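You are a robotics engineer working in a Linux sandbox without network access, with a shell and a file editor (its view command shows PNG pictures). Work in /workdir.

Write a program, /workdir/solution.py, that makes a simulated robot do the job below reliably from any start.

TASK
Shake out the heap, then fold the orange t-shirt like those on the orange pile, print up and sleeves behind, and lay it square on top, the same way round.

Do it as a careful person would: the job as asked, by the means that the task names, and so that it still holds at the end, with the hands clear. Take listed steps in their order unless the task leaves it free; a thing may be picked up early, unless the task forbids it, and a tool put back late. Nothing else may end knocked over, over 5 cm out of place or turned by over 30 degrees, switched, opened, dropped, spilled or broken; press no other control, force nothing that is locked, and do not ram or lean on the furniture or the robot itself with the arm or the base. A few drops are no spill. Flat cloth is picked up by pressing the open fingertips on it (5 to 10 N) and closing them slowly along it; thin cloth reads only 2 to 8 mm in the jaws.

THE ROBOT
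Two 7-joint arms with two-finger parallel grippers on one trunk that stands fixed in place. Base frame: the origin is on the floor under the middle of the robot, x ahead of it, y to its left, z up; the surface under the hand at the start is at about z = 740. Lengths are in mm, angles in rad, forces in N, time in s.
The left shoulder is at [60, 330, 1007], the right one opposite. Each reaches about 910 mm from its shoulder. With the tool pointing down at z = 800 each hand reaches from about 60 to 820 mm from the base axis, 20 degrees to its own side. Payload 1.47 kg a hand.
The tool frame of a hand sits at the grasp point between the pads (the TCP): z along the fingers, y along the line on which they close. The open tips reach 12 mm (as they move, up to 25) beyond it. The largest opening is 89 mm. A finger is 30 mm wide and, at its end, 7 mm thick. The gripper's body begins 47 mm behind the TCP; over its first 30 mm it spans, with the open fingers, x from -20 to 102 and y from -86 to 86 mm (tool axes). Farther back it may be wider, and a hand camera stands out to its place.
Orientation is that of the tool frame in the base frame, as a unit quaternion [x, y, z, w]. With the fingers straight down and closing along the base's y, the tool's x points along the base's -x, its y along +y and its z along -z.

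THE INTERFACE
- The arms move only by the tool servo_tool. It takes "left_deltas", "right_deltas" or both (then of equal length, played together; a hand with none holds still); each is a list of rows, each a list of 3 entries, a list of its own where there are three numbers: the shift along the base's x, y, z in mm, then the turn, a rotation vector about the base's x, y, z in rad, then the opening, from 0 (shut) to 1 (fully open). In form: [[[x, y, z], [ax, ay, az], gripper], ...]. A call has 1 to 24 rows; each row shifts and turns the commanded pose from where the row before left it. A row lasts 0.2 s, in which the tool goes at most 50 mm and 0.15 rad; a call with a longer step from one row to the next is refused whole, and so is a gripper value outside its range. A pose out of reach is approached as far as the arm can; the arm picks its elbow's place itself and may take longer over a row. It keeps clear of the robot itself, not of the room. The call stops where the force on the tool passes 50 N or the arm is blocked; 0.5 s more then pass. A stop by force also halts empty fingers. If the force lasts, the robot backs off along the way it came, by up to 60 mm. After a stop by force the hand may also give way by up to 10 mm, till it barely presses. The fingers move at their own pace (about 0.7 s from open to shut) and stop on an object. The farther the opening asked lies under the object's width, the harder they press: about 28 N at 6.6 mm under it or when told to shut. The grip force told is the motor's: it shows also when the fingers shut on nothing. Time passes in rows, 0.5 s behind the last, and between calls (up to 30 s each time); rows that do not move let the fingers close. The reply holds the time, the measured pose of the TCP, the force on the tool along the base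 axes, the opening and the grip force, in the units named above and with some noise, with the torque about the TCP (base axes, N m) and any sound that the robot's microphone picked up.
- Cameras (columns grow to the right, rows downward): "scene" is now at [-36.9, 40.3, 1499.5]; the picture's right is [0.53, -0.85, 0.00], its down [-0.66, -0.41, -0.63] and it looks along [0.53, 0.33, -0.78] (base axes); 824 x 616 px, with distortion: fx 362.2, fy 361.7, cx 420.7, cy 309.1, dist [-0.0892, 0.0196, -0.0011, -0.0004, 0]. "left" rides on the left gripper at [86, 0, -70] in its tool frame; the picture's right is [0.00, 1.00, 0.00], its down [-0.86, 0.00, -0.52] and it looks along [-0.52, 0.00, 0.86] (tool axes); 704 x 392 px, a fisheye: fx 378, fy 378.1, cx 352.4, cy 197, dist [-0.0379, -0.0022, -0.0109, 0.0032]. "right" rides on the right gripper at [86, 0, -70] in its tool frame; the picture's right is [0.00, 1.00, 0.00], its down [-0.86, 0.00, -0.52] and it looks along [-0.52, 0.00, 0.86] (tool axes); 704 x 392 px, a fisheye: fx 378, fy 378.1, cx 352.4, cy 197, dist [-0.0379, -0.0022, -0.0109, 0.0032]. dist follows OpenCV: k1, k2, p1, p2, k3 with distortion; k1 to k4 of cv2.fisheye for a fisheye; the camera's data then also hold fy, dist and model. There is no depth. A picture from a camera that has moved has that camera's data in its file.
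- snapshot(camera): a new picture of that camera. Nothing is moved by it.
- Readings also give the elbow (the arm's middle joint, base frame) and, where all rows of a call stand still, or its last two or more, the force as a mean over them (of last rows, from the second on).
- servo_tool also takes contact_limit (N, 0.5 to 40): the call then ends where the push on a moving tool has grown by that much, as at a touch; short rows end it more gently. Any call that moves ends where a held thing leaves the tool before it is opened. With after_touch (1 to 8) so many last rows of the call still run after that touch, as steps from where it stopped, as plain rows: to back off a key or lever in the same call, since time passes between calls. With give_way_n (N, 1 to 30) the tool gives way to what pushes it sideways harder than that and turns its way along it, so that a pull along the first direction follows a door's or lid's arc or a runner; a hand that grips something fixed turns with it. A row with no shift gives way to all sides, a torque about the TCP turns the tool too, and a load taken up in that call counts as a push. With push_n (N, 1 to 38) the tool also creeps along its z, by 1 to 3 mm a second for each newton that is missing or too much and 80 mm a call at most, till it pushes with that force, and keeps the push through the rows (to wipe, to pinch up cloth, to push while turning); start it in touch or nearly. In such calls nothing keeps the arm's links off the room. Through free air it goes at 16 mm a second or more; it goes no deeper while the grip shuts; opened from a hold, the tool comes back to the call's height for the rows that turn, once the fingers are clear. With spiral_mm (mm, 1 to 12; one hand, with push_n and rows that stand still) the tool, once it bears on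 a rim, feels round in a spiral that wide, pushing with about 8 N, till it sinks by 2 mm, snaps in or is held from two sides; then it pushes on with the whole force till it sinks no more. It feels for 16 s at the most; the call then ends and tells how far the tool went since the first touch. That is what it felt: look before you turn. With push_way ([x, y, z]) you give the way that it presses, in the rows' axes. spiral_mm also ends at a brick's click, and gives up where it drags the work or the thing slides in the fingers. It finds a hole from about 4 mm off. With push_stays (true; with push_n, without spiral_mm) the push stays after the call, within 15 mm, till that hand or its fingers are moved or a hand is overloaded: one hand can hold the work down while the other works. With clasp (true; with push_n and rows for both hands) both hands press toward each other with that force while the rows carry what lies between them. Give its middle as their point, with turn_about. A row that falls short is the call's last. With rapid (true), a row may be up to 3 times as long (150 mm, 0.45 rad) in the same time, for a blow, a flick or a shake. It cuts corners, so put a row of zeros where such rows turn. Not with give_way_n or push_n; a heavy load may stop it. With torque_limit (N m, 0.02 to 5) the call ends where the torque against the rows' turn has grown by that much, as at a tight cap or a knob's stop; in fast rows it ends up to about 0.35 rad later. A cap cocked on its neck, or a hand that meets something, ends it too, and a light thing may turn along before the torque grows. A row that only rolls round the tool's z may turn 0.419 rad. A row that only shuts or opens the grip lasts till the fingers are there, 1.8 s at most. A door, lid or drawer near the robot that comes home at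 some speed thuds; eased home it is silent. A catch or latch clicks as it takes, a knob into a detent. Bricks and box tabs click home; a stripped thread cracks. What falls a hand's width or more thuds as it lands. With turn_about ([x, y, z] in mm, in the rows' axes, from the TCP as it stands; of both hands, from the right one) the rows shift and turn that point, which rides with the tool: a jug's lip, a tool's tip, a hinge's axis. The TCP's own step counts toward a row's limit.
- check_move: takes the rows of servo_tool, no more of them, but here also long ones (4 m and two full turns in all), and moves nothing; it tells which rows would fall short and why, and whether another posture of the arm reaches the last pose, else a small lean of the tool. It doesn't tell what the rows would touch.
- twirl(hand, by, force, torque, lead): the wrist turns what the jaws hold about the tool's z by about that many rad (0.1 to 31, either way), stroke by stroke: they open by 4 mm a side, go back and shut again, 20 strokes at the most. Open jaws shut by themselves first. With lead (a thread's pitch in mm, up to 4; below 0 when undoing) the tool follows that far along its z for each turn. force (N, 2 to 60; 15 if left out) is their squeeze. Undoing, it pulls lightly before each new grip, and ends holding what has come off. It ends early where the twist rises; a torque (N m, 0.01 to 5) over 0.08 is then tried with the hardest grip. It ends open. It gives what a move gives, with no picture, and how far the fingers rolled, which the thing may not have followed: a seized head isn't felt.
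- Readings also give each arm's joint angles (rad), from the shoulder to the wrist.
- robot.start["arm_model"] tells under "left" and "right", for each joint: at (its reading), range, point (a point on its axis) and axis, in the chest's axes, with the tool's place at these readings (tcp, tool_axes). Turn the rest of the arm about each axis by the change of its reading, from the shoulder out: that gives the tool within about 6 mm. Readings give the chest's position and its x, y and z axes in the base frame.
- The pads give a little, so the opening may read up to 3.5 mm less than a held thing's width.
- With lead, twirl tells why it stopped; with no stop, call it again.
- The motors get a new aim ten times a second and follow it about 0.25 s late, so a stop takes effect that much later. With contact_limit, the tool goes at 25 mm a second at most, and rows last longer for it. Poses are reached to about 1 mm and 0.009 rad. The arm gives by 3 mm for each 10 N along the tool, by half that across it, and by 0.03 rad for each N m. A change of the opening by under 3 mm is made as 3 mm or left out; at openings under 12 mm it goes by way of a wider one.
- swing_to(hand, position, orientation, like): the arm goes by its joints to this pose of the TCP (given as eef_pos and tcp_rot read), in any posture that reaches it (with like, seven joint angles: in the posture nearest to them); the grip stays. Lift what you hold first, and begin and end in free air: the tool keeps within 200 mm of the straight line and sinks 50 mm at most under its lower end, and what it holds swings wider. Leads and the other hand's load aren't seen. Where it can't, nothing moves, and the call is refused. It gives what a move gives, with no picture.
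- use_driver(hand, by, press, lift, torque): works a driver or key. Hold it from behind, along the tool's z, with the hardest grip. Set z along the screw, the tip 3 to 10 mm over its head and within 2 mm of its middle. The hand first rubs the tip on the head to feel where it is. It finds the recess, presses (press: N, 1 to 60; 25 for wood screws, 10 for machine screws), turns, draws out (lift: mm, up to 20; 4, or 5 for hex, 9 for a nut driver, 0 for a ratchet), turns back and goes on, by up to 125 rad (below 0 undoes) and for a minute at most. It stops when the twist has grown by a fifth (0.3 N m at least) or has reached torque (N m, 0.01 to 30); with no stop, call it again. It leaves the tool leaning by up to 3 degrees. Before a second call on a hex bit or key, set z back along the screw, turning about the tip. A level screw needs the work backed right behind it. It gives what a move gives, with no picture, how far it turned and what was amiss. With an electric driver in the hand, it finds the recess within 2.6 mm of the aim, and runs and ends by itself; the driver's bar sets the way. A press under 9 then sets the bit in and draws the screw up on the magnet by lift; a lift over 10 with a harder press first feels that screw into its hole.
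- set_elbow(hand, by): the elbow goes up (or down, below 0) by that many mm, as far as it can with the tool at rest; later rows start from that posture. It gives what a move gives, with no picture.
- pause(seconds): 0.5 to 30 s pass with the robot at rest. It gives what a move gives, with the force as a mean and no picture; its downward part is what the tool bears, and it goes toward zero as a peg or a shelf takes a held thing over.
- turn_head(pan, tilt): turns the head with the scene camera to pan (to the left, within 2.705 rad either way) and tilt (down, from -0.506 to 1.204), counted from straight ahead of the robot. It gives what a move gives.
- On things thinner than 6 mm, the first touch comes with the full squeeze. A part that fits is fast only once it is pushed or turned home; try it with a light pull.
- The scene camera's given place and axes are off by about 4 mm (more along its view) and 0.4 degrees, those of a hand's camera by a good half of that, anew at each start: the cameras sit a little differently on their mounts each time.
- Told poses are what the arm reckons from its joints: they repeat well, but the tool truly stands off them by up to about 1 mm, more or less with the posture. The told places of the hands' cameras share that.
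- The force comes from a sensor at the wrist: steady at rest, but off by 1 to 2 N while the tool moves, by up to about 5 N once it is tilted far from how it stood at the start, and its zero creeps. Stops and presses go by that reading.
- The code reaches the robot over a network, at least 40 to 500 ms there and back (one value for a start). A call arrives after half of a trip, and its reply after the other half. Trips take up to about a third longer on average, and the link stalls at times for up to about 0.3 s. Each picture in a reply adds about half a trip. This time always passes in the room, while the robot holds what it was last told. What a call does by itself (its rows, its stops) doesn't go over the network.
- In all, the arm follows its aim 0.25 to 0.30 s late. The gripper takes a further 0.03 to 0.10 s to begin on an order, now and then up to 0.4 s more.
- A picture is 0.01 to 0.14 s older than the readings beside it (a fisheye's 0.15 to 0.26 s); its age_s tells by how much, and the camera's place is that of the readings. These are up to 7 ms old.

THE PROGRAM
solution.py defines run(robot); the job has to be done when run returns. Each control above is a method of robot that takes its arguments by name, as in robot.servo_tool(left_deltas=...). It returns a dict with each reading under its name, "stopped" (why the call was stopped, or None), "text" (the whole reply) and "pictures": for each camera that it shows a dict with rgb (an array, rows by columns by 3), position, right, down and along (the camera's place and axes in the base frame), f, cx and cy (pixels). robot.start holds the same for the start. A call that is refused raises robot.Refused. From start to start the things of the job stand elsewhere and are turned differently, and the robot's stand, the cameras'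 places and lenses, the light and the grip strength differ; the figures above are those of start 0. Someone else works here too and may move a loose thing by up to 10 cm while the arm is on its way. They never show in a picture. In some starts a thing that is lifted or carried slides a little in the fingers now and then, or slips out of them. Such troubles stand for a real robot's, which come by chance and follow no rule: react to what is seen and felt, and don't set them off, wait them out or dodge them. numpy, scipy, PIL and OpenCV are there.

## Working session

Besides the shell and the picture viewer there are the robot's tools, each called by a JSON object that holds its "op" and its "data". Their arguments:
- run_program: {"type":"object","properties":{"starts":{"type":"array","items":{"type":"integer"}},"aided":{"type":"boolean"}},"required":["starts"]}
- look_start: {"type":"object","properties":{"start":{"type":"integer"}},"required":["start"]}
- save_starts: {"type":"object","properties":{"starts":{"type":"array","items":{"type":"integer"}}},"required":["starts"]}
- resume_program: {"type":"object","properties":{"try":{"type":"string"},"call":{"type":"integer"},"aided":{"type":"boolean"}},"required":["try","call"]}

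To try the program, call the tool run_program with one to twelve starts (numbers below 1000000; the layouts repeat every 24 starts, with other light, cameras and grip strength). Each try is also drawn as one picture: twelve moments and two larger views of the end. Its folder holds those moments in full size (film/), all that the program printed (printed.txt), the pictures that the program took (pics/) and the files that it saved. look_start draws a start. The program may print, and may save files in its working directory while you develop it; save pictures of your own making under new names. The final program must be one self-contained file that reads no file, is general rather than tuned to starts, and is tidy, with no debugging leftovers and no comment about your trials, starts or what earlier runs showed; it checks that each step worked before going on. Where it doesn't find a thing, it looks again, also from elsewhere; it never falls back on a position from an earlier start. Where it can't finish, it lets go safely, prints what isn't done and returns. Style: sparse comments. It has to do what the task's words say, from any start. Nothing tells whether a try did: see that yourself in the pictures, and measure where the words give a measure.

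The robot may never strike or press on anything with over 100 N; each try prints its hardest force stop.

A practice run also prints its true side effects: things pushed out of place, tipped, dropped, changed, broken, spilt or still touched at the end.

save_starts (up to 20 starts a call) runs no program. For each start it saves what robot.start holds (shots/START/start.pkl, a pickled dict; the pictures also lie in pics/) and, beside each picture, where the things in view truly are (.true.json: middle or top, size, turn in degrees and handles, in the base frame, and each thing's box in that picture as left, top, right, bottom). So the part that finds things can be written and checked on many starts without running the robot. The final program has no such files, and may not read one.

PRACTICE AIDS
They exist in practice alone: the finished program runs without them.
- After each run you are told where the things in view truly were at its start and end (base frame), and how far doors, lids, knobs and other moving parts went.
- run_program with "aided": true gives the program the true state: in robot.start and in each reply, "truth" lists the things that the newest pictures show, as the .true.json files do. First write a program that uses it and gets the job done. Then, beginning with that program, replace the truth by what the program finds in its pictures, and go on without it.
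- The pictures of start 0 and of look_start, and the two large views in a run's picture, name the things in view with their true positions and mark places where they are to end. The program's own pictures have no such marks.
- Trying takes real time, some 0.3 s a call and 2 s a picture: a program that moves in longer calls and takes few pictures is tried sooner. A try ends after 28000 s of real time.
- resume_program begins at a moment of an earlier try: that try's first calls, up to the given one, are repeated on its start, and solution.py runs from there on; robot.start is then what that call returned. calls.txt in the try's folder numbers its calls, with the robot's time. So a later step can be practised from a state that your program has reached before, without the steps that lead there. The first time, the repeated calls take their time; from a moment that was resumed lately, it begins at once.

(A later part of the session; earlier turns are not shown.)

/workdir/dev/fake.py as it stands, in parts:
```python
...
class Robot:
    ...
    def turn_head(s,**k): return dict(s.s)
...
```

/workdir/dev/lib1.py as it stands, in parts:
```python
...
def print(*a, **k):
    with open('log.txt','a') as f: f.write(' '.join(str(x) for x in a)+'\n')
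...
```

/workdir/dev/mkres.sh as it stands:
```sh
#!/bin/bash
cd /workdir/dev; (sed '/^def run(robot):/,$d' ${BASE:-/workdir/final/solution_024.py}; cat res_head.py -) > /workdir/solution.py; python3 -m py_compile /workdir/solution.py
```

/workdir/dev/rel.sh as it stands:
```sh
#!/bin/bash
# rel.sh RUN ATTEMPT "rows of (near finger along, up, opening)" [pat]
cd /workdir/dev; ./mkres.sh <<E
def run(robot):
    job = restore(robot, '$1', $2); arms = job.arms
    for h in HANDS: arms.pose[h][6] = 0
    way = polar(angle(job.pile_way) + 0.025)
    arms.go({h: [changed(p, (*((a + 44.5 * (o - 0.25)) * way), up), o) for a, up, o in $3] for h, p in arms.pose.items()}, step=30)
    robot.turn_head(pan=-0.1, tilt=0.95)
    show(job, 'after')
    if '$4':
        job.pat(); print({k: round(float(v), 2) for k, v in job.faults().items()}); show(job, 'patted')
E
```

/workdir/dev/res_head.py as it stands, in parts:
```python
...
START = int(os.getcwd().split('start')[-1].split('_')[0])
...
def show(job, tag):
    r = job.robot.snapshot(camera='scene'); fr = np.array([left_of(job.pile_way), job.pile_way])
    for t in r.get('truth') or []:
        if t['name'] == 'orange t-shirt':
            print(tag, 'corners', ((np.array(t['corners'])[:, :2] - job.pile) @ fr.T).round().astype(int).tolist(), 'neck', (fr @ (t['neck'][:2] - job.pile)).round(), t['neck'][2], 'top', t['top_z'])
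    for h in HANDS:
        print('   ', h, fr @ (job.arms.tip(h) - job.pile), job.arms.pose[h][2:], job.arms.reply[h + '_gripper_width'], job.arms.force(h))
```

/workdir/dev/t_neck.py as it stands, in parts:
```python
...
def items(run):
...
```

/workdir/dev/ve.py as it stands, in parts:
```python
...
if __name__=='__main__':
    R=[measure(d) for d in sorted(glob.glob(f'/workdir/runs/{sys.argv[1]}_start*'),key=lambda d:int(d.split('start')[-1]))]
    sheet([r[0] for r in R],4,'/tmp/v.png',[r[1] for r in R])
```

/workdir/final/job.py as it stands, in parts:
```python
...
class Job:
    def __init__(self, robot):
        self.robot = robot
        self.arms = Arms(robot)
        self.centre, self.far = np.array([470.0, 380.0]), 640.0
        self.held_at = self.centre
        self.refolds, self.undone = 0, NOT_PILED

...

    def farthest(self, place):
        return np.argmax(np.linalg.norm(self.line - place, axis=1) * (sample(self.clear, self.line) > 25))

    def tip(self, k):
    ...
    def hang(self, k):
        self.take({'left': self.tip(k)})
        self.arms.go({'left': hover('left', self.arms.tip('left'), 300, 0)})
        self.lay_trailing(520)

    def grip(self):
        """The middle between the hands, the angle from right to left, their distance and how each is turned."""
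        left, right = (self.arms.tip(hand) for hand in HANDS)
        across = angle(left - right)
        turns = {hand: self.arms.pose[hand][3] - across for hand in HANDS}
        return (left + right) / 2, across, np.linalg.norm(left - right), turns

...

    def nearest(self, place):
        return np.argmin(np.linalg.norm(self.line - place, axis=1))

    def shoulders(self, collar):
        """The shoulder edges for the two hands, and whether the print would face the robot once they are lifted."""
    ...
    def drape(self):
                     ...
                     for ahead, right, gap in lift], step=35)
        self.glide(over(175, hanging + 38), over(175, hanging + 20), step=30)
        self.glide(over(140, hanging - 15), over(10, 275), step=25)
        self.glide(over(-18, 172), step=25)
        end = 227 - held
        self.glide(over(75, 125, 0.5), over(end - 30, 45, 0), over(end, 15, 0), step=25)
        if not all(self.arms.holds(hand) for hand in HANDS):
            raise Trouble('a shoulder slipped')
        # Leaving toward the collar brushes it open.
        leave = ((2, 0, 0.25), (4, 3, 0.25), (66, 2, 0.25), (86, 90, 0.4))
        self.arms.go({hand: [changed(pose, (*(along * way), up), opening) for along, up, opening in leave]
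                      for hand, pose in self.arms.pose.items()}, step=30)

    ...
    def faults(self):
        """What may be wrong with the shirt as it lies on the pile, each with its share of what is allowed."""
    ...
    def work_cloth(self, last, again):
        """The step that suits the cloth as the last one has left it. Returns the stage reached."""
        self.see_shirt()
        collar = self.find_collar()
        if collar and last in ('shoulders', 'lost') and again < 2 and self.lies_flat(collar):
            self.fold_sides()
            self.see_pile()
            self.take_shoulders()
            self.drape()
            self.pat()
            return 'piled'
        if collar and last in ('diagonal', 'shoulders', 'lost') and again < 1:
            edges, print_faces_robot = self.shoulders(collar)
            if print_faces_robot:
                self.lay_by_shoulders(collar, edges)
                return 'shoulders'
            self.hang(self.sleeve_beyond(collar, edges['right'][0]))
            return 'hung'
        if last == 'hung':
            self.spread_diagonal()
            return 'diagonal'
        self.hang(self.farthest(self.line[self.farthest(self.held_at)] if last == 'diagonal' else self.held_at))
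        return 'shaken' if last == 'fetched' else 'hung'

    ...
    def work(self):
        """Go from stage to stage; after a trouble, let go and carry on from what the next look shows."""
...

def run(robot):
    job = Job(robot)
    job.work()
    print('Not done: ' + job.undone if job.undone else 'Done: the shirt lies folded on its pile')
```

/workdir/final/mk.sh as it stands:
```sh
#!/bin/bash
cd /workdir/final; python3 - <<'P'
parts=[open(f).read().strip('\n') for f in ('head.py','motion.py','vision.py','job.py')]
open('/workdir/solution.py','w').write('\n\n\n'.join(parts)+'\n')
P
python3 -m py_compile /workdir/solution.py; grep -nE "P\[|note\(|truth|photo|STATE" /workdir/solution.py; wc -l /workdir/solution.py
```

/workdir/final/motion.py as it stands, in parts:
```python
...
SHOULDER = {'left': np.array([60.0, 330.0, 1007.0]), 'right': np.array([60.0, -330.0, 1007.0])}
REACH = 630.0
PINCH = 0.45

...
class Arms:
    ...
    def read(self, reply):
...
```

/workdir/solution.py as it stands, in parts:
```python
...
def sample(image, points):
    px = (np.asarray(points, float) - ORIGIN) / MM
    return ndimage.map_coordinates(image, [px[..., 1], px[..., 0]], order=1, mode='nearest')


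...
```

{"op": "resume_program", "data": {"try": "024_start269", "call": 94, "aided": true}}

```text
start 269: the program ran to its end; ended at 192 s after 3 calls; force stops 0; side effects: none; picture: runs/028_start269/film.png
truly, at the start (base frame, mm): orange t-shirt middle [569.0, 334.0, 772.0], its own corners (two of the hem, then the upper outer ends) [[572.0, 272.0, 742.0], [571.0, 321.0, 741.0], [665.0, 366.0, 741.0], [498.0, 287.0, 741.0]], the middle of its top edge [590.0, 423.0, 744.0], 20% lying open; folded orange t-shirt middle [504.0, -46.0, 771.0], turned -87.0 degrees; folded orange t-shirt middle [515.0, -41.0, 750.0], turned -90.0 degrees
truly, at the end (base frame, mm): orange t-shirt middle [497.0, -42.0, 793.0], its own corners (two of the hem, then the upper outer ends) [[549.0, -15.0, 788.0], [557.0, -74.0, 786.0], [543.0, 0.0, 791.0], [556.0, -81.0, 793.0]], the middle of its top edge [574.0, -61.0, 808.0], 27% lying open; card tray middle [765.0, -95.0, 762.0], turned -90.0 degrees; folded orange t-shirt middle [504.0, -46.0, 771.0], turned -87.0 degrees; folded orange t-shirt middle [515.0, -41.0, 750.0], turned -90.0 degrees; earplug case middle [530.0, -345.0, 749.0], turned -2.0 degrees; preamp leaflet middle [974.0, 80.0, 873.0], turned -90.0 degrees; guitar tuner middle [647.0, -435.0, 748.0], turned -93.0 degrees; pick tin middle [568.0, -440.0, 749.0], turned -85.0 degrees; valve carton middle [490.0, -435.0, 752.0], turned -94.0 degrees; harmonica middle [415.0, -425.0, 749.0], turned -87.0 degrees
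truly, parts that move: blue box inner wall turns from 90 (shut) to 0 (open) degrees: -0 at the start, -0 to -0 on the way, -0 at the end
after corners [[94, -113], [-92, -110], [-87, 108], [80, 81]] neck [-22.  67.] 808.0 top 836.0
    left [ 75.69 151.55] [913.5    1.51   0.01  -0.2    0.6 ] 53.6 [-0.7 -0.1  0.2]
    right [-67.04 156.27] [914.4   -1.39  -0.01   0.22   0.6 ] 52.9 [-0.1 -0.3  0.4]
```

```bash
cd /workdir/dev; ./rel.sh 024 0 "((2,0,.3),(3,2,.6),(4,4,.6),(30,22,.6),(70,26,.6),(86,90,.6))"
```

```text
(no output)
```

{"op": "resume_program", "data": {"try": "024_start269", "call": 94, "aided": true}}

```text
start 269: the program ran to its end; ended at 192 s after 3 calls; force stops 0; side effects: none; picture: runs/029_start269/film.png
truly, at the start (base frame, mm): orange t-shirt middle [569.0, 334.0, 772.0], its own corners (two of the hem, then the upper outer ends) [[572.0, 272.0, 742.0], [571.0, 321.0, 741.0], [665.0, 366.0, 741.0], [498.0, 287.0, 741.0]], the middle of its top edge [590.0, 423.0, 744.0], 20% lying open; folded orange t-shirt middle [504.0, -46.0, 771.0], turned -87.0 degrees; folded orange t-shirt middle [515.0, -41.0, 750.0], turned -90.0 degrees
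truly, at the end (base frame, mm): orange t-shirt middle [497.0, -41.0, 794.0], its own corners (two of the hem, then the upper outer ends) [[549.0, -15.0, 788.0], [557.0, -74.0, 786.0], [543.0, 0.0, 791.0], [557.0, -81.0, 793.0]], the middle of its top edge [572.0, -60.0, 807.0], 27% lying open; card tray middle [765.0, -95.0, 762.0], turned -90.0 degrees; folded orange t-shirt middle [504.0, -46.0, 771.0], turned -87.0 degrees; folded orange t-shirt middle [515.0, -41.0, 750.0], turned -90.0 degrees; earplug case middle [530.0, -345.0, 749.0], turned -2.0 degrees; preamp leaflet middle [974.0, 80.0, 873.0], turned -90.0 degrees; guitar tuner middle [647.0, -435.0, 748.0], turned -93.0 degrees; pick tin middle [568.0, -440.0, 749.0], turned -85.0 degrees; valve carton middle [490.0, -435.0, 752.0], turned -94.0 degrees; harmonica middle [415.0, -425.0, 749.0], turned -87.0 degrees
truly, parts that move: blue box inner wall turns from 90 (shut) to 0 (open) degrees: -0 at the start, -0 to -0 on the way, -0 at the end
after corners [[94, -113], [-92, -110], [-86, 99], [81, 80]] neck [-21.  65.] 807.0 top 845.0
    left [ 75.82 151.34] [912.6    1.51   0.01  -0.2    0.6 ] 53.6 [-0.6 -0.1 -0.6]
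    right [-68.03 156.04] [913.7   -1.39  -0.01   0.22   0.6 ] 52.9 [ 0.  -0.2 -0.2]
```

```bash
cd /workdir/final && python3 - <<'E'
def sub(s, a, b):
    assert s.count(a) == 1, (s.count(a), a)
    return s.replace(a, b)
m=open('motion.py').read()
m=sub(m,"REACH = 630.0\n","REACH, NEAREST = 630.0, 180.0\n")
open('motion.py','w').write(m)
j=open('job.py').read()
j=sub(j,"""    def farthest(self, place):
        return np.argmax(np.linalg.norm(self.line - place, axis=1) * (sample(self.clear, self.line) > 25))
""","""    def distances(self, place):
        return np.linalg.norm(self.line - place, axis=1)

    def nearest(self, place):
        return np.argmin(self.distances(place))

    def farthest(self, place, usable=True):
        return np.argmax(self.distances(place) * (sample(self.clear, self.line) > 25) * usable)
""")
j=sub(j,"""    def nearest(self, place):
        return np.argmin(np.linalg.norm(self.line - place, axis=1))

""","")
j=sub(j,"""    def grip(self):
""","""    def hang_by_far_end(self, place):
        \"\"\"Hang the shirt by its point farthest from the place, but not by one that has just failed.\"\"\"
        usable = self.distances(SHOULDER['left'][:2]) > NEAREST
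        for spot in self.failed:
            usable &= self.distances(spot) > 50
        k = self.farthest(place, usable)
        self.failed.append(self.line[k])
        self.hang(k)
        self.failed.clear()

    def grip(self):
""")
j=sub(j,"self.hang(self.farthest(self.line[self.farthest(self.held_at)] if last == 'diagonal' else self.held_at))",
        "self.hang_by_far_end(self.line[self.farthest(self.held_at)] if last == 'diagonal' else self.held_at)")
j=sub(j,"        self.held_at = self.centre\n","        self.held_at, self.failed = self.centre, []\n")
j=sub(j,"""        # Leaving toward the collar brushes it open.
        leave = ((2, 0, 0.25), (4, 3, 0.25), (66, 2, 0.25), (86, 90, 0.4))
""","""        # The far fingers make way, and the near ones unroll the shoulders and the collar.
        leave = ((4, 0, 0.3), (19, 1, 0.6), (20, 1, 0.6), (82, 1, 0.6), (102, 90, 0.6))
""")
open('job.py','w').write(j)
E
./mk.sh; cp /workdir/solution.py /workdir/final/cand.py
cd /workdir/dev; cat > mkvar.sh <<'X'
#!/bin/bash
# candidate + text substitutions + a run() that stops at the first judgement
cd /workdir/dev; python3 - "$@" <<'P'
import sys
s=open('/workdir/final/cand.py').read()
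v={}; exec(open('var2.py').read(),v)
for a,b in v['SUBS']:
    assert s.count(a)==1,a
    s=s.replace(a,b)
s=s[:s.index('def run(robot):')]+open('res_head.py').read()+open('var2.py').read()+'''
V = VARY(ORDER.index(START))
def run(robot):
    global STOP_AT
    STOP_AT = 330
    print('V', V)
    job = Job(robot); robot.turn_head(pan=0.0, tilt=1.0)
    pat = job.pat
    def pat2():
        global STOP_AT
        STOP_AT = 900; show(job, 'released'); pat()
    def judge():
        print('shares', {k[-10:]: round(float(v), 2) for k, v in job.faults().items()}); show(job, 'patted'); job.undone = None
        return 'finished'
    job.pat, job.judge = pat2, judge
    job.work()
'''
open('/workdir/solution.py','w').write(s)
P
python3 -m py_compile /workdir/solution.py
X
chmod +x mkvar.sh; cat > var2.py <<'E'
ORDER=[289,293,291,297,301,313,317,290,295,305,307,309]
SUBS=[("leave = ((4, 0, 0.3), (19, 1, 0.6), (20, 1, 0.6), (82, 1, 0.6), (102, 90, 0.6))",
       "leave = ((4, 0, 0.3), (19, V['up'], 0.6), (20, V['up'], 0.6), (V['far'], V['up'], 0.6), (V['far'] + 20, 90, 0.6))")]
def VARY(k):
    return dict(up=(2,-1,-4)[k%3], far=(82,82,78)[k%3])
E
./mkvar.sh; python3 fake.py 022_start194 289
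```

```text
1018 /workdir/solution.py
V {'up': 2, 'far': 82}
    left [ 81.96 150.08] [913.65   1.54   0.02  -0.2    0.6 ] 53.34 [0. 0. 0.]
    right [-73.48 153.97] [913.65  -1.36  -0.02   0.2    0.6 ] 53.34 [0. 0. 0.]
shares {' at a side': 0.49, ' at an end': 0.18, 'the middle': 0.49, 'not smooth': 0.61}
    left [476.48  92.13] [1150.     -0.     -0.     -0.      0.45] 40.005 [0. 0. 0.]
    right [  4.34 -71.23] [1137.19    0.      0.16    0.      1.  ] 88.9 [0. 0. 0.]
```

```bash
cd /workdir/dev; sed -i "s/{k\[-10:\]: round(float(v), 2) for k, v in job.faults().items()}/[round(float(v), 2) for v in job.faults().values()]/" mkvar.sh; sed -i "s/^    for h in HANDS:$/    for h in HANDS if tag == 'before' else ():/" res_head.py; ./mkvar.sh; python3 fake.py 022_start194 289
```

```text
V {'up': 2, 'far': 82}
shares [0.49, 0.18, 0.35, 0.49, 0.61]
```

{"op": "run_program", "data": {"starts": [289,293,291,297,301,313,317,290,295,305,307,309], "aided": true}}

```text
start 289: the program ran to its end; ended at 213 s after 112 calls; force stops 0; side effects: none; picture: runs/030_start289/film.png
truly, at the start (base frame, mm): orange t-shirt middle [419.0, 384.0, 772.0], its own corners (two of the hem, then the upper outer ends) [[422.0, 322.0, 742.0], [421.0, 371.0, 741.0], [515.0, 416.0, 741.0], [348.0, 337.0, 741.0]], the middle of its top edge [440.0, 473.0, 744.0], 20% lying open; card tray middle [615.0, -45.0, 762.0], turned -90.0 degrees; folded orange t-shirt middle [356.0, 15.0, 771.0], turned -94.0 degrees; folded orange t-shirt middle [366.0, 14.0, 750.0], turned -97.0 degrees; preamp leaflet middle [824.0, 130.0, 873.0], turned -90.0 degrees; earplug case middle [380.0, -295.0, 749.0], turned -2.0 degrees
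truly, at the end (base frame, mm): orange t-shirt middle [350.0, 17.0, 793.0], its own corners (two of the hem, then the upper outer ends) [[423.0, 31.0, 794.0], [426.0, 1.0, 789.0], [409.0, 55.0, 793.0], [398.0, -22.0, 795.0]], the middle of its top edge [458.0, 10.0, 783.0], 27% lying open; folded orange t-shirt middle [356.0, 15.0, 771.0], turned -94.0 degrees; folded orange t-shirt middle [366.0, 14.0, 750.0], turned -97.0 degrees
truly, parts that move: blue box inner wall turns from 90 (shut) to 0 (open) degrees: -0 at the start, -0 to -0 on the way, -0 at the end
V {'up': 2, 'far': 82}
released corners [[-85, -103], [-89, 110], [93, 99], [78, -108]] neck [ -2. 106.] 783.0 top 814.0
shares [0.09, 0.32, 0.22, 0.52, 0.79]
patted corners [[-84, -105], [-93, 108], [93, 99], [78, -108]] neck [ -1. 106.] 783.0 top 812.0

start 293: the program ran to its end; ended at 257 s after 112 calls; force stops 0; side effects: none; picture: runs/030_start293/film.png
truly, at the start (base frame, mm): orange t-shirt middle [569.0, 334.0, 772.0], its own corners (two of the hem, then the upper outer ends) [[572.0, 272.0, 742.0], [572.0, 321.0, 741.0], [665.0, 366.0, 741.0], [498.0, 286.0, 741.0]], the middle of its top edge [590.0, 422.0, 744.0], 20% lying open; folded orange t-shirt middle [504.0, -46.0, 771.0], turned -87.0 degrees; folded orange t-shirt middle [515.0, -41.0, 750.0], turned -90.0 degrees
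truly, at the end (base frame, mm): orange t-shirt middle [491.0, -43.0, 793.0], its own corners (two of the hem, then the upper outer ends) [[554.0, -3.0, 792.0], [559.0, -59.0, 791.0], [552.0, -39.0, 786.0], [550.0, -80.0, 797.0]], the middle of its top edge [601.0, -63.0, 783.0], 29% lying open; folded orange t-shirt middle [504.0, -46.0, 771.0], turned -87.0 degrees; folded orange t-shirt middle [515.0, -41.0, 750.0], turned -90.0 degrees
truly, parts that move: blue box inner wall turns from 90 (shut) to 0 (open) degrees: -0 at the start, -0 to -0 on the way, -0 at the end
V {'up': -1, 'far': 82}
released corners [[96, -111], [-88, -110], [-93, 102], [83, 105]] neck [-23.  99.] 783.0 top 818.0
shares [0.24, 0.4, 0.36, 0.61, 0.94]
patted corners [[96, -116], [-88, -113], [-94, 102], [86, 105]] neck [-22.  98.] 783.0 top 816.0

start 291: the program ran to its end; ended at 243 s after 112 calls; force stops 0; side effects: none; picture: runs/030_start291/film.png
truly, at the start (base frame, mm): orange t-shirt middle [569.0, 334.0, 772.0], its own corners (two of the hem, then the upper outer ends) [[572.0, 272.0, 742.0], [572.0, 321.0, 741.0], [665.0, 366.0, 741.0], [498.0, 286.0, 741.0]], the middle of its top edge [590.0, 422.0, 744.0], 20% lying open; folded orange t-shirt middle [512.0, -80.0, 771.0], turned -88.0 degrees; folded orange t-shirt middle [522.0, -76.0, 750.0], turned -91.0 degrees
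truly, at the end (base frame, mm): orange t-shirt middle [509.0, -75.0, 793.0], its own corners (two of the hem, then the upper outer ends) [[555.0, -83.0, 787.0], [568.0, -85.0, 792.0], [566.0, -35.0, 787.0], [570.0, -109.0, 794.0]], the middle of its top edge [628.0, -84.0, 778.0], 29% lying open; folded orange t-shirt middle [512.0, -80.0, 771.0], turned -88.0 degrees; folded orange t-shirt middle [522.0, -76.0, 750.0], turned -91.0 degrees
truly, parts that move: blue box inner wall turns from 90 (shut) to 0 (open) degrees: -0 at the start, -0 to -0 on the way, -0 at the end; blue box wall top turns from 90 (shut) to 0 (open) degrees: -0 at the start, -0 to -0 on the way, -0 at the end
V {'up': -4, 'far': 78}
released corners [[84, -110], [-70, -111], [-90, 111], [89, 112]] neck [-11. 116.] 779.0 top 818.0
shares [0.23, 0.67, 0.28, 0.49, 0.48]
patted corners [[84, -110], [-68, -110], [-93, 113], [92, 111]] neck [ -9. 117.] 778.0 top 813.0

start 297: the program ran to its end; ended at 221 s after 116 calls; force stops 0; side effects: none; picture: runs/030_start297/film.png
truly, at the start (base frame, mm): orange t-shirt middle [419.0, 384.0, 772.0], its own corners (two of the hem, then the upper outer ends) [[422.0, 322.0, 742.0], [422.0, 371.0, 741.0], [515.0, 416.0, 741.0], [348.0, 336.0, 741.0]], the middle of its top edge [440.0, 472.0, 744.0], 20% lying open; folded orange t-shirt middle [335.0, -22.0, 771.0], turned -88.0 degrees; folded orange t-shirt middle [345.0, -17.0, 750.0], turned -91.0 degrees; card tray middle [605.0, -39.0, 762.0], turned -88.0 degrees
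truly, at the end (base frame, mm): orange t-shirt middle [329.0, -18.0, 795.0], its own corners (two of the hem, then the upper outer ends) [[397.0, -10.0, 790.0], [414.0, -35.0, 793.0], [378.0, 15.0, 790.0], [383.0, -53.0, 797.0]], the middle of its top edge [430.0, -13.0, 783.0], 26% lying open; folded orange t-shirt middle [335.0, -22.0, 771.0], turned -88.0 degrees; folded orange t-shirt middle [345.0, -17.0, 750.0], turned -91.0 degrees
truly, parts that move: blue box inner wall turns from 90 (shut) to 0 (open) degrees: -0 at the start, -0 to -0 on the way, -0 at the end; blue box wall top turns from 90 (shut) to 0 (open) degrees: -0 at the start, -0 to -0 on the way, -0 at the end
V {'up': 2, 'far': 82}
released corners [[87, -80], [-83, -103], [-92, 92], [104, 91]] neck [ 1. 98.] 786.0 top 827.0
shares [0.54, -0.02, 0.63, 0.55, 0.7]
patted corners [[87, -80], [-82, -103], [-93, 94], [107, 89]] neck [ 5. 95.] 783.0 top 821.0

start 301: the program ran to its end; ended at 250 s after 116 calls; force stops 0; side effects: none; picture: runs/030_start301/film.png
truly, at the start (base frame, mm): orange t-shirt middle [469.0, 334.0, 772.0], its own corners (two of the hem, then the upper outer ends) [[472.0, 272.0, 742.0], [471.0, 321.0, 741.0], [565.0, 366.0, 741.0], [398.0, 287.0, 741.0]], the middle of its top edge [490.0, 423.0, 744.0], 20% lying open; folded orange t-shirt middle [392.0, -78.0, 771.0], turned -84.0 degrees; folded orange t-shirt middle [404.0, -69.0, 750.0], turned -86.0 degrees; card tray middle [665.0, -95.0, 762.0], turned -90.0 degrees
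truly, at the end (base frame, mm): orange t-shirt middle [385.0, -81.0, 793.0], its own corners (two of the hem, then the upper outer ends) [[449.0, -58.0, 790.0], [450.0, -96.0, 790.0], [442.0, -37.0, 792.0], [444.0, -102.0, 797.0]], the middle of its top edge [498.0, -61.0, 783.0], 29% lying open; folded orange t-shirt middle [392.0, -78.0, 771.0], turned -84.0 degrees; folded orange t-shirt middle [404.0, -69.0, 750.0], turned -86.0 degrees
truly, parts that move: blue box inner wall turns from 90 (shut) to 0 (open) degrees: -0 at the start, -0 to -0 on the way, -0 at the end; blue box wall top turns from 90 (shut) to 0 (open) degrees: -0 at the start, -0 to -0 on the way, -0 at the end
V {'up': -1, 'far': 82}
released corners [[72, -115], [-94, -109], [-97, 97], [98, 96]] neck [ -2. 105.] 783.0 top 818.0
shares [0.46, 0.14, 0.13, 0.53, 0.59]
patted corners [[71, -116], [-100, -106], [-96, 103], [100, 97]] neck [ -1. 105.] 783.0 top 813.0

start 313: the program ran to its end; ended at 240 s after 116 calls; force stops 0; side effects: none; picture: runs/030_start313/film.png
truly, at the start (base frame, mm): orange t-shirt middle [419.0, 384.0, 772.0], its own corners (two of the hem, then the upper outer ends) [[422.0, 322.0, 742.0], [421.0, 371.0, 741.0], [515.0, 416.0, 741.0], [348.0, 337.0, 741.0]], the middle of its top edge [440.0, 473.0, 744.0], 20% lying open; folded orange t-shirt middle [356.0, 15.0, 771.0], turned -94.0 degrees; folded orange t-shirt middle [366.0, 14.0, 750.0], turned -97.0 degrees; card tray middle [615.0, -45.0, 762.0], turned -90.0 degrees; preamp leaflet middle [824.0, 130.0, 873.0], turned -90.0 degrees
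truly, at the end (base frame, mm): orange t-shirt middle [355.0, 19.0, 792.0], its own corners (two of the hem, then the upper outer ends) [[409.0, 14.0, 787.0], [416.0, -16.0, 788.0], [414.0, 51.0, 793.0], [403.0, -5.0, 798.0]], the middle of its top edge [473.0, 5.0, 791.0], 30% lying open; folded orange t-shirt middle [356.0, 15.0, 771.0], turned -94.0 degrees; folded orange t-shirt middle [366.0, 14.0, 750.0], turned -97.0 degrees
truly, parts that move: blue box inner wall turns from 90 (shut) to 0 (open) degrees: -0 at the start, -0 to -0 on the way, -0 at the end
V {'up': -4, 'far': 78}
released corners [[-89, -103], [-94, 118], [90, 116], [86, -107]] neck [ -1. 117.] 789.0 top 813.0
shares [0.36, 0.75, 0.51, 0.61, 0.53]
patted corners [[-88, -104], [-94, 118], [94, 116], [87, -109]] neck [ -2. 118.] 791.0 top 808.0

start 317: the program ran to its end; ended at 214 s after 116 calls; force stops 0; side effects: none; picture: runs/030_start317/film.png
truly, at the start (base frame, mm): orange t-shirt middle [569.0, 334.0, 772.0], its own corners (two of the hem, then the upper outer ends) [[572.0, 272.0, 742.0], [571.0, 321.0, 741.0], [665.0, 366.0, 741.0], [498.0, 287.0, 741.0]], the middle of its top edge [590.0, 423.0, 744.0], 20% lying open; folded orange t-shirt middle [504.0, -46.0, 771.0], turned -87.0 degrees; folded orange t-shirt middle [515.0, -41.0, 750.0], turned -90.0 degrees
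truly, at the end (base frame, mm): orange t-shirt middle [493.0, -48.0, 793.0], its own corners (two of the hem, then the upper outer ends) [[560.0, -31.0, 788.0], [567.0, -61.0, 789.0], [541.0, -3.0, 792.0], [542.0, -91.0, 796.0]], the middle of its top edge [609.0, -39.0, 783.0], 28% lying open; folded orange t-shirt middle [504.0, -46.0, 771.0], turned -87.0 degrees; folded orange t-shirt middle [515.0, -41.0, 750.0], turned -90.0 degrees
truly, parts that move: blue box inner wall turns from 90 (shut) to 0 (open) degrees: -0 at the start, -0 to -0 on the way, -0 at the end
V {'up': 2, 'far': 82}
released corners [[88, -107], [-91, -103], [-83, 99], [91, 100]] neck [ -0. 108.] 783.0 top 814.0
shares [0.14, 0.32, 0.35, 0.54, 0.58]
patted corners [[87, -108], [-90, -105], [-86, 99], [94, 104]] neck [  1. 108.] 783.0 top 811.0

start 290: the program ran to its end; ended at 222 s after 112 calls; force stops 0; side effects: none; picture: runs/030_start290/film.png
truly, at the start (base frame, mm): orange t-shirt middle [469.0, 434.0, 772.0], its own corners (two of the hem, then the upper outer ends) [[472.0, 372.0, 742.0], [472.0, 421.0, 741.0], [565.0, 466.0, 741.0], [398.0, 386.0, 741.0]], the middle of its top edge [490.0, 522.0, 744.0], 20% lying open; folded orange t-shirt middle [387.0, 42.0, 771.0], turned -88.0 degrees; folded orange t-shirt middle [398.0, 47.0, 750.0], turned -90.0 degrees; card tray middle [660.0, 10.0, 762.0], turned -88.0 degrees; earplug case middle [430.0, -245.0, 749.0], turned -2.0 degrees
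truly, at the end (base frame, mm): orange t-shirt middle [376.0, 40.0, 793.0], its own corners (two of the hem, then the upper outer ends) [[446.0, 60.0, 791.0], [460.0, -2.0, 786.0], [413.0, 71.0, 791.0], [428.0, 14.0, 792.0]], the middle of its top edge [487.0, 42.0, 783.0], 29% lying open; folded orange t-shirt middle [387.0, 42.0, 771.0], turned -88.0 degrees; folded orange t-shirt middle [398.0, 47.0, 750.0], turned -90.0 degrees
truly, parts that move: blue box inner wall turns from 90 (shut) to 0 (open) degrees: -0 at the start, -0 to -0 on the way, -0 at the end; blue box wall top turns from 90 (shut) to 0 (open) degrees: -0 at the start, -0 to -0 on the way, -0 at the end
V {'up': -1, 'far': 82}
released corners [[78, -111], [-95, -107], [-89, 103], [91, 103]] neck [ -8. 102.] 783.0 top 819.0
shares [0.49, 0.3, 0.39, 0.61, 0.65]
patted corners [[79, -113], [-93, -110], [-94, 103], [93, 101]] neck [ -6. 102.] 783.0 top 816.0

start 295: the program ran to its end; ended at 336 s after 151 calls; force stops 0; side effects: none; picture: runs/030_start295/film.png
truly, at the start (base frame, mm): orange t-shirt middle [469.0, 434.0, 772.0], its own corners (two of the hem, then the upper outer ends) [[472.0, 372.0, 742.0], [472.0, 421.0, 741.0], [565.0, 466.0, 741.0], [398.0, 386.0, 741.0]], the middle of its top edge [490.0, 522.0, 744.0], 20% lying open; folded orange t-shirt middle [404.0, 36.0, 771.0], turned -96.0 degrees; folded orange t-shirt middle [413.0, 33.0, 750.0], turned -98.0 degrees; card tray middle [665.0, 5.0, 762.0], turned -90.0 degrees; earplug case middle [430.0, -245.0, 749.0], turned -2.0 degrees
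truly, at the end (base frame, mm): orange t-shirt middle [551.0, 375.0, 746.0], its own corners (two of the hem, then the upper outer ends) [[392.0, 495.0, 745.0], [639.0, 638.0, 748.0], [441.0, 417.0, 741.0], [467.0, 172.0, 751.0]], the middle of its top edge [568.0, 200.0, 742.0], 59% lying open; card tray middle [665.0, 5.0, 762.0], turned -90.0 degrees; microphone leaflet middle [874.0, 620.0, 873.0], turned -90.0 degrees; preamp leaflet middle [874.0, 180.0, 873.0], turned -90.0 degrees; folded orange t-shirt middle [413.0, 33.0, 750.0], turned -98.0 degrees; folded orange t-shirt middle [404.0, 36.0, 771.0], turned -96.0 degrees
truly, parts that move: blue box inner wall turns from 90 (shut) to 0 (open) degrees: -0 at the start, -0 to -0 on the way, -0 at the end; blue box wall top turns from 90 (shut) to 0 (open) degrees: -0 at the start, -0 to -0 on the way, -0 at the end
V {'up': -4, 'far': 78}
Looking again, as the sides are not folded straight

start 305: the program ran to its end; ended at 229 s after 112 calls; force stops 0; side effects: none; picture: runs/030_start305/film.png
truly, at the start (base frame, mm): orange t-shirt middle [569.0, 334.0, 772.0], its own corners (two of the hem, then the upper outer ends) [[572.0, 272.0, 742.0], [572.0, 321.0, 741.0], [665.0, 366.0, 741.0], [498.0, 286.0, 741.0]], the middle of its top edge [590.0, 422.0, 744.0], 20% lying open; folded orange t-shirt middle [507.0, -112.0, 771.0], turned -91.0 degrees; folded orange t-shirt middle [517.0, -110.0, 750.0], turned -93.0 degrees; card tray middle [765.0, -95.0, 762.0], turned -90.0 degrees
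truly, at the end (base frame, mm): orange t-shirt middle [517.0, -107.0, 794.0], its own corners (two of the hem, then the upper outer ends) [[577.0, -87.0, 787.0], [583.0, -110.0, 790.0], [564.0, -79.0, 796.0], [576.0, -152.0, 798.0]], the middle of its top edge [625.0, -121.0, 772.0], 26% lying open; folded orange t-shirt middle [507.0, -112.0, 771.0], turned -91.0 degrees; folded orange t-shirt middle [517.0, -110.0, 750.0], turned -93.0 degrees
truly, parts that move: blue box inner wall turns from 90 (shut) to 0 (open) degrees: -0 at the start, -0 to -0 on the way, -0 at the end; blue box wall top turns from 90 (shut) to 0 (open) degrees: -0 at the start, -0 to -0 on the way, -0 at the end; blue box front wall turns from 90 (shut) to 0 (open) degrees: -0 at the start, -0 to -0 on the way, -0 at the end; blue box left front ear turns from 90 (shut) to 0 (open) degrees: -0 at the start, -0 to -0 on the way, -0 at the end; blue box right front ear turns from 90 (shut) to 0 (open) degrees: -0 at the start, -0 to -0 on the way, -0 at the end
V {'up': 2, 'far': 82}
released corners [[-64, -88], [-81, 117], [84, 121], [90, -91]] neck [-10. 114.] 773.0 top 830.0
shares [0.08, 0.77, 0.71, 0.51, 0.77]
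patted corners [[90, -92], [-65, -89], [-81, 119], [93, 116]] neck [ -8. 114.] 772.0 top 823.0

start 307: the program ran to its end; ended at 214 s after 116 calls; force stops 0; side effects: none; picture: runs/030_start307/film.png
truly, at the start (base frame, mm): orange t-shirt middle [469.0, 434.0, 772.0], its own corners (two of the hem, then the upper outer ends) [[472.0, 372.0, 742.0], [472.0, 421.0, 741.0], [565.0, 466.0, 741.0], [398.0, 386.0, 741.0]], the middle of its top edge [490.0, 522.0, 744.0], 20% lying open; folded orange t-shirt middle [396.0, 113.0, 771.0], turned -96.0 degrees; folded orange t-shirt middle [406.0, 111.0, 750.0], turned -98.0 degrees; card tray middle [665.0, 5.0, 762.0], turned -90.0 degrees; earplug case middle [430.0, -245.0, 749.0], turned -2.0 degrees
truly, at the end (base frame, mm): orange t-shirt middle [388.0, 126.0, 792.0], its own corners (two of the hem, then the upper outer ends) [[433.0, 143.0, 793.0], [443.0, 53.0, 788.0], [417.0, 133.0, 795.0], [457.0, 86.0, 789.0]], the middle of its top edge [515.0, 98.0, 774.0], 32% lying open; folded orange t-shirt middle [396.0, 113.0, 771.0], turned -96.0 degrees; folded orange t-shirt middle [406.0, 111.0, 750.0], turned -98.0 degrees
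truly, parts that move: blue box inner wall turns from 90 (shut) to 0 (open) degrees: -0 at the start, -0 to -0 on the way, -0 at the end; blue box wall top turns from 90 (shut) to 0 (open) degrees: -0 at the start, -0 to -0 on the way, -0 at the end
V {'up': -1, 'far': 82}
released corners [[-81, -106], [-78, 117], [94, 130], [106, -104]] neck [ -4. 123.] 774.0 top 825.0
shares [1.01, 0.63, 0.85, 0.56, 0.51]
patted corners [[-81, -106], [-80, 120], [95, 129], [105, -106]] neck [ -4. 124.] 774.0 top 812.0

start 309: the program ran to its end; ended at 207 s after 112 calls; force stops 0; side effects: none; picture: runs/030_start309/film.png
truly, at the start (base frame, mm): orange t-shirt middle [569.0, 334.0, 772.0], its own corners (two of the hem, then the upper outer ends) [[572.0, 272.0, 742.0], [572.0, 321.0, 741.0], [665.0, 366.0, 741.0], [498.0, 286.0, 741.0]], the middle of its top edge [590.0, 422.0, 744.0], 20% lying open; folded orange t-shirt middle [486.0, -35.0, 771.0], turned -93.0 degrees; folded orange t-shirt middle [496.0, -35.0, 750.0], turned -96.0 degrees
truly, at the end (base frame, mm): orange t-shirt middle [477.0, -41.0, 792.0], its own corners (two of the hem, then the upper outer ends) [[541.0, -36.0, 788.0], [547.0, -83.0, 790.0], [526.0, -2.0, 791.0], [522.0, -79.0, 794.0]], the middle of its top edge [595.0, -52.0, 785.0], 30% lying open; folded orange t-shirt middle [486.0, -35.0, 771.0], turned -93.0 degrees; folded orange t-shirt middle [496.0, -35.0, 750.0], turned -96.0 degrees
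truly, parts that move: blue box inner wall turns from 90 (shut) to 0 (open) degrees: -0 at the start, -0 to -0 on the way, -0 at the end
V {'up': -4, 'far': 78}
released corners [[-95, -107], [-96, 114], [72, 118], [80, -108]] neck [-15. 114.] 786.0 top 816.0
shares [0.31, 0.6, 0.34, 0.54, 0.41]
patted corners [[-101, -105], [-97, 116], [75, 117], [80, -110]] neck [-14. 113.] 785.0 top 809.0
```

```bash
cd /workdir/dev; sed -i "s/    R=\[measure(d) for d in sorted(glob.glob(f'\/workdir\/runs\/{sys.argv\[1\]}_start\*'),key=lambda d:int(d.split('start')\[-1\]))\]/    R=[measure(d) for d in sorted(glob.glob(f'\/workdir\/runs\/{sys.argv[1]}_start*'),key=lambda d:int(d.split('start')[-1])) if len(glob.glob(d+'\/pics\/*_right.png'))>=5]/" ve.py; python3 ve.py 030
```

```text
289 u -88.0 96.0 v -118.0 114.0 size [185. 228.] turn -2.7 fill 0.92 disc [  5. -12.] round 0.99 wr 0.042 seam 0.075
290 u -99.0 97.0 v -121.0 114.0 size [196. 232.] turn 1.7 fill 0.89 disc [  3. -15.] round 0.92 wr 0.025 seam 0.074
291 u -90.0 97.0 v -115.0 125.0 size [186. 240.] turn 2.0 fill 0.92 disc [9. 0.] round 0.95 wr 0.026 seam 0.082
293 u -91.0 97.0 v -121.0 114.0 size [184. 236.] turn 1.9 fill 0.94 disc [  2. -13.] round 0.88 wr 0.032 seam 0.069
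297 u -92.0 102.0 v -110.0 109.0 size [195. 218.] turn -1.9 fill 0.85 disc [ 13. -18.] round 0.91 wr 0.029 seam 0.088
301 u -92.0 106.0 v -113.0 114.0 size [193. 227.] turn -2.5 fill 0.92 disc [ 6. -6.] round 0.94 wr 0.033 seam 0.089
305 u -88.0 94.0 v -99.0 133.0 size [182. 232.] turn 0.9 fill 0.93 disc [ 5. 14.] round 0.96 wr 0.043 seam 0.075
307 u -89.0 109.0 v -125.0 121.0 size [197. 245.] turn 1.0 fill 0.93 disc [15.  4.] round 0.96 wr 0.027 seam 0.077
309 u -95.0 90.0 v -118.0 120.0 size [184. 238.] turn 0.5 fill 0.94 disc [-0. -6.] round 0.97 wr 0.022 seam 0.075
313 u -91.0 100.0 v -112.0 128.0 size [190. 239.] turn 1.4 fill 0.94 disc [10.  6.] round 0.93 wr 0.028 seam 0.066
317 u -94.0 93.0 v -121.0 112.0 size [186. 234.] turn -1.2 fill 0.93 disc [  1. -14.] round 0.94 wr 0.025 seam 0.085
```

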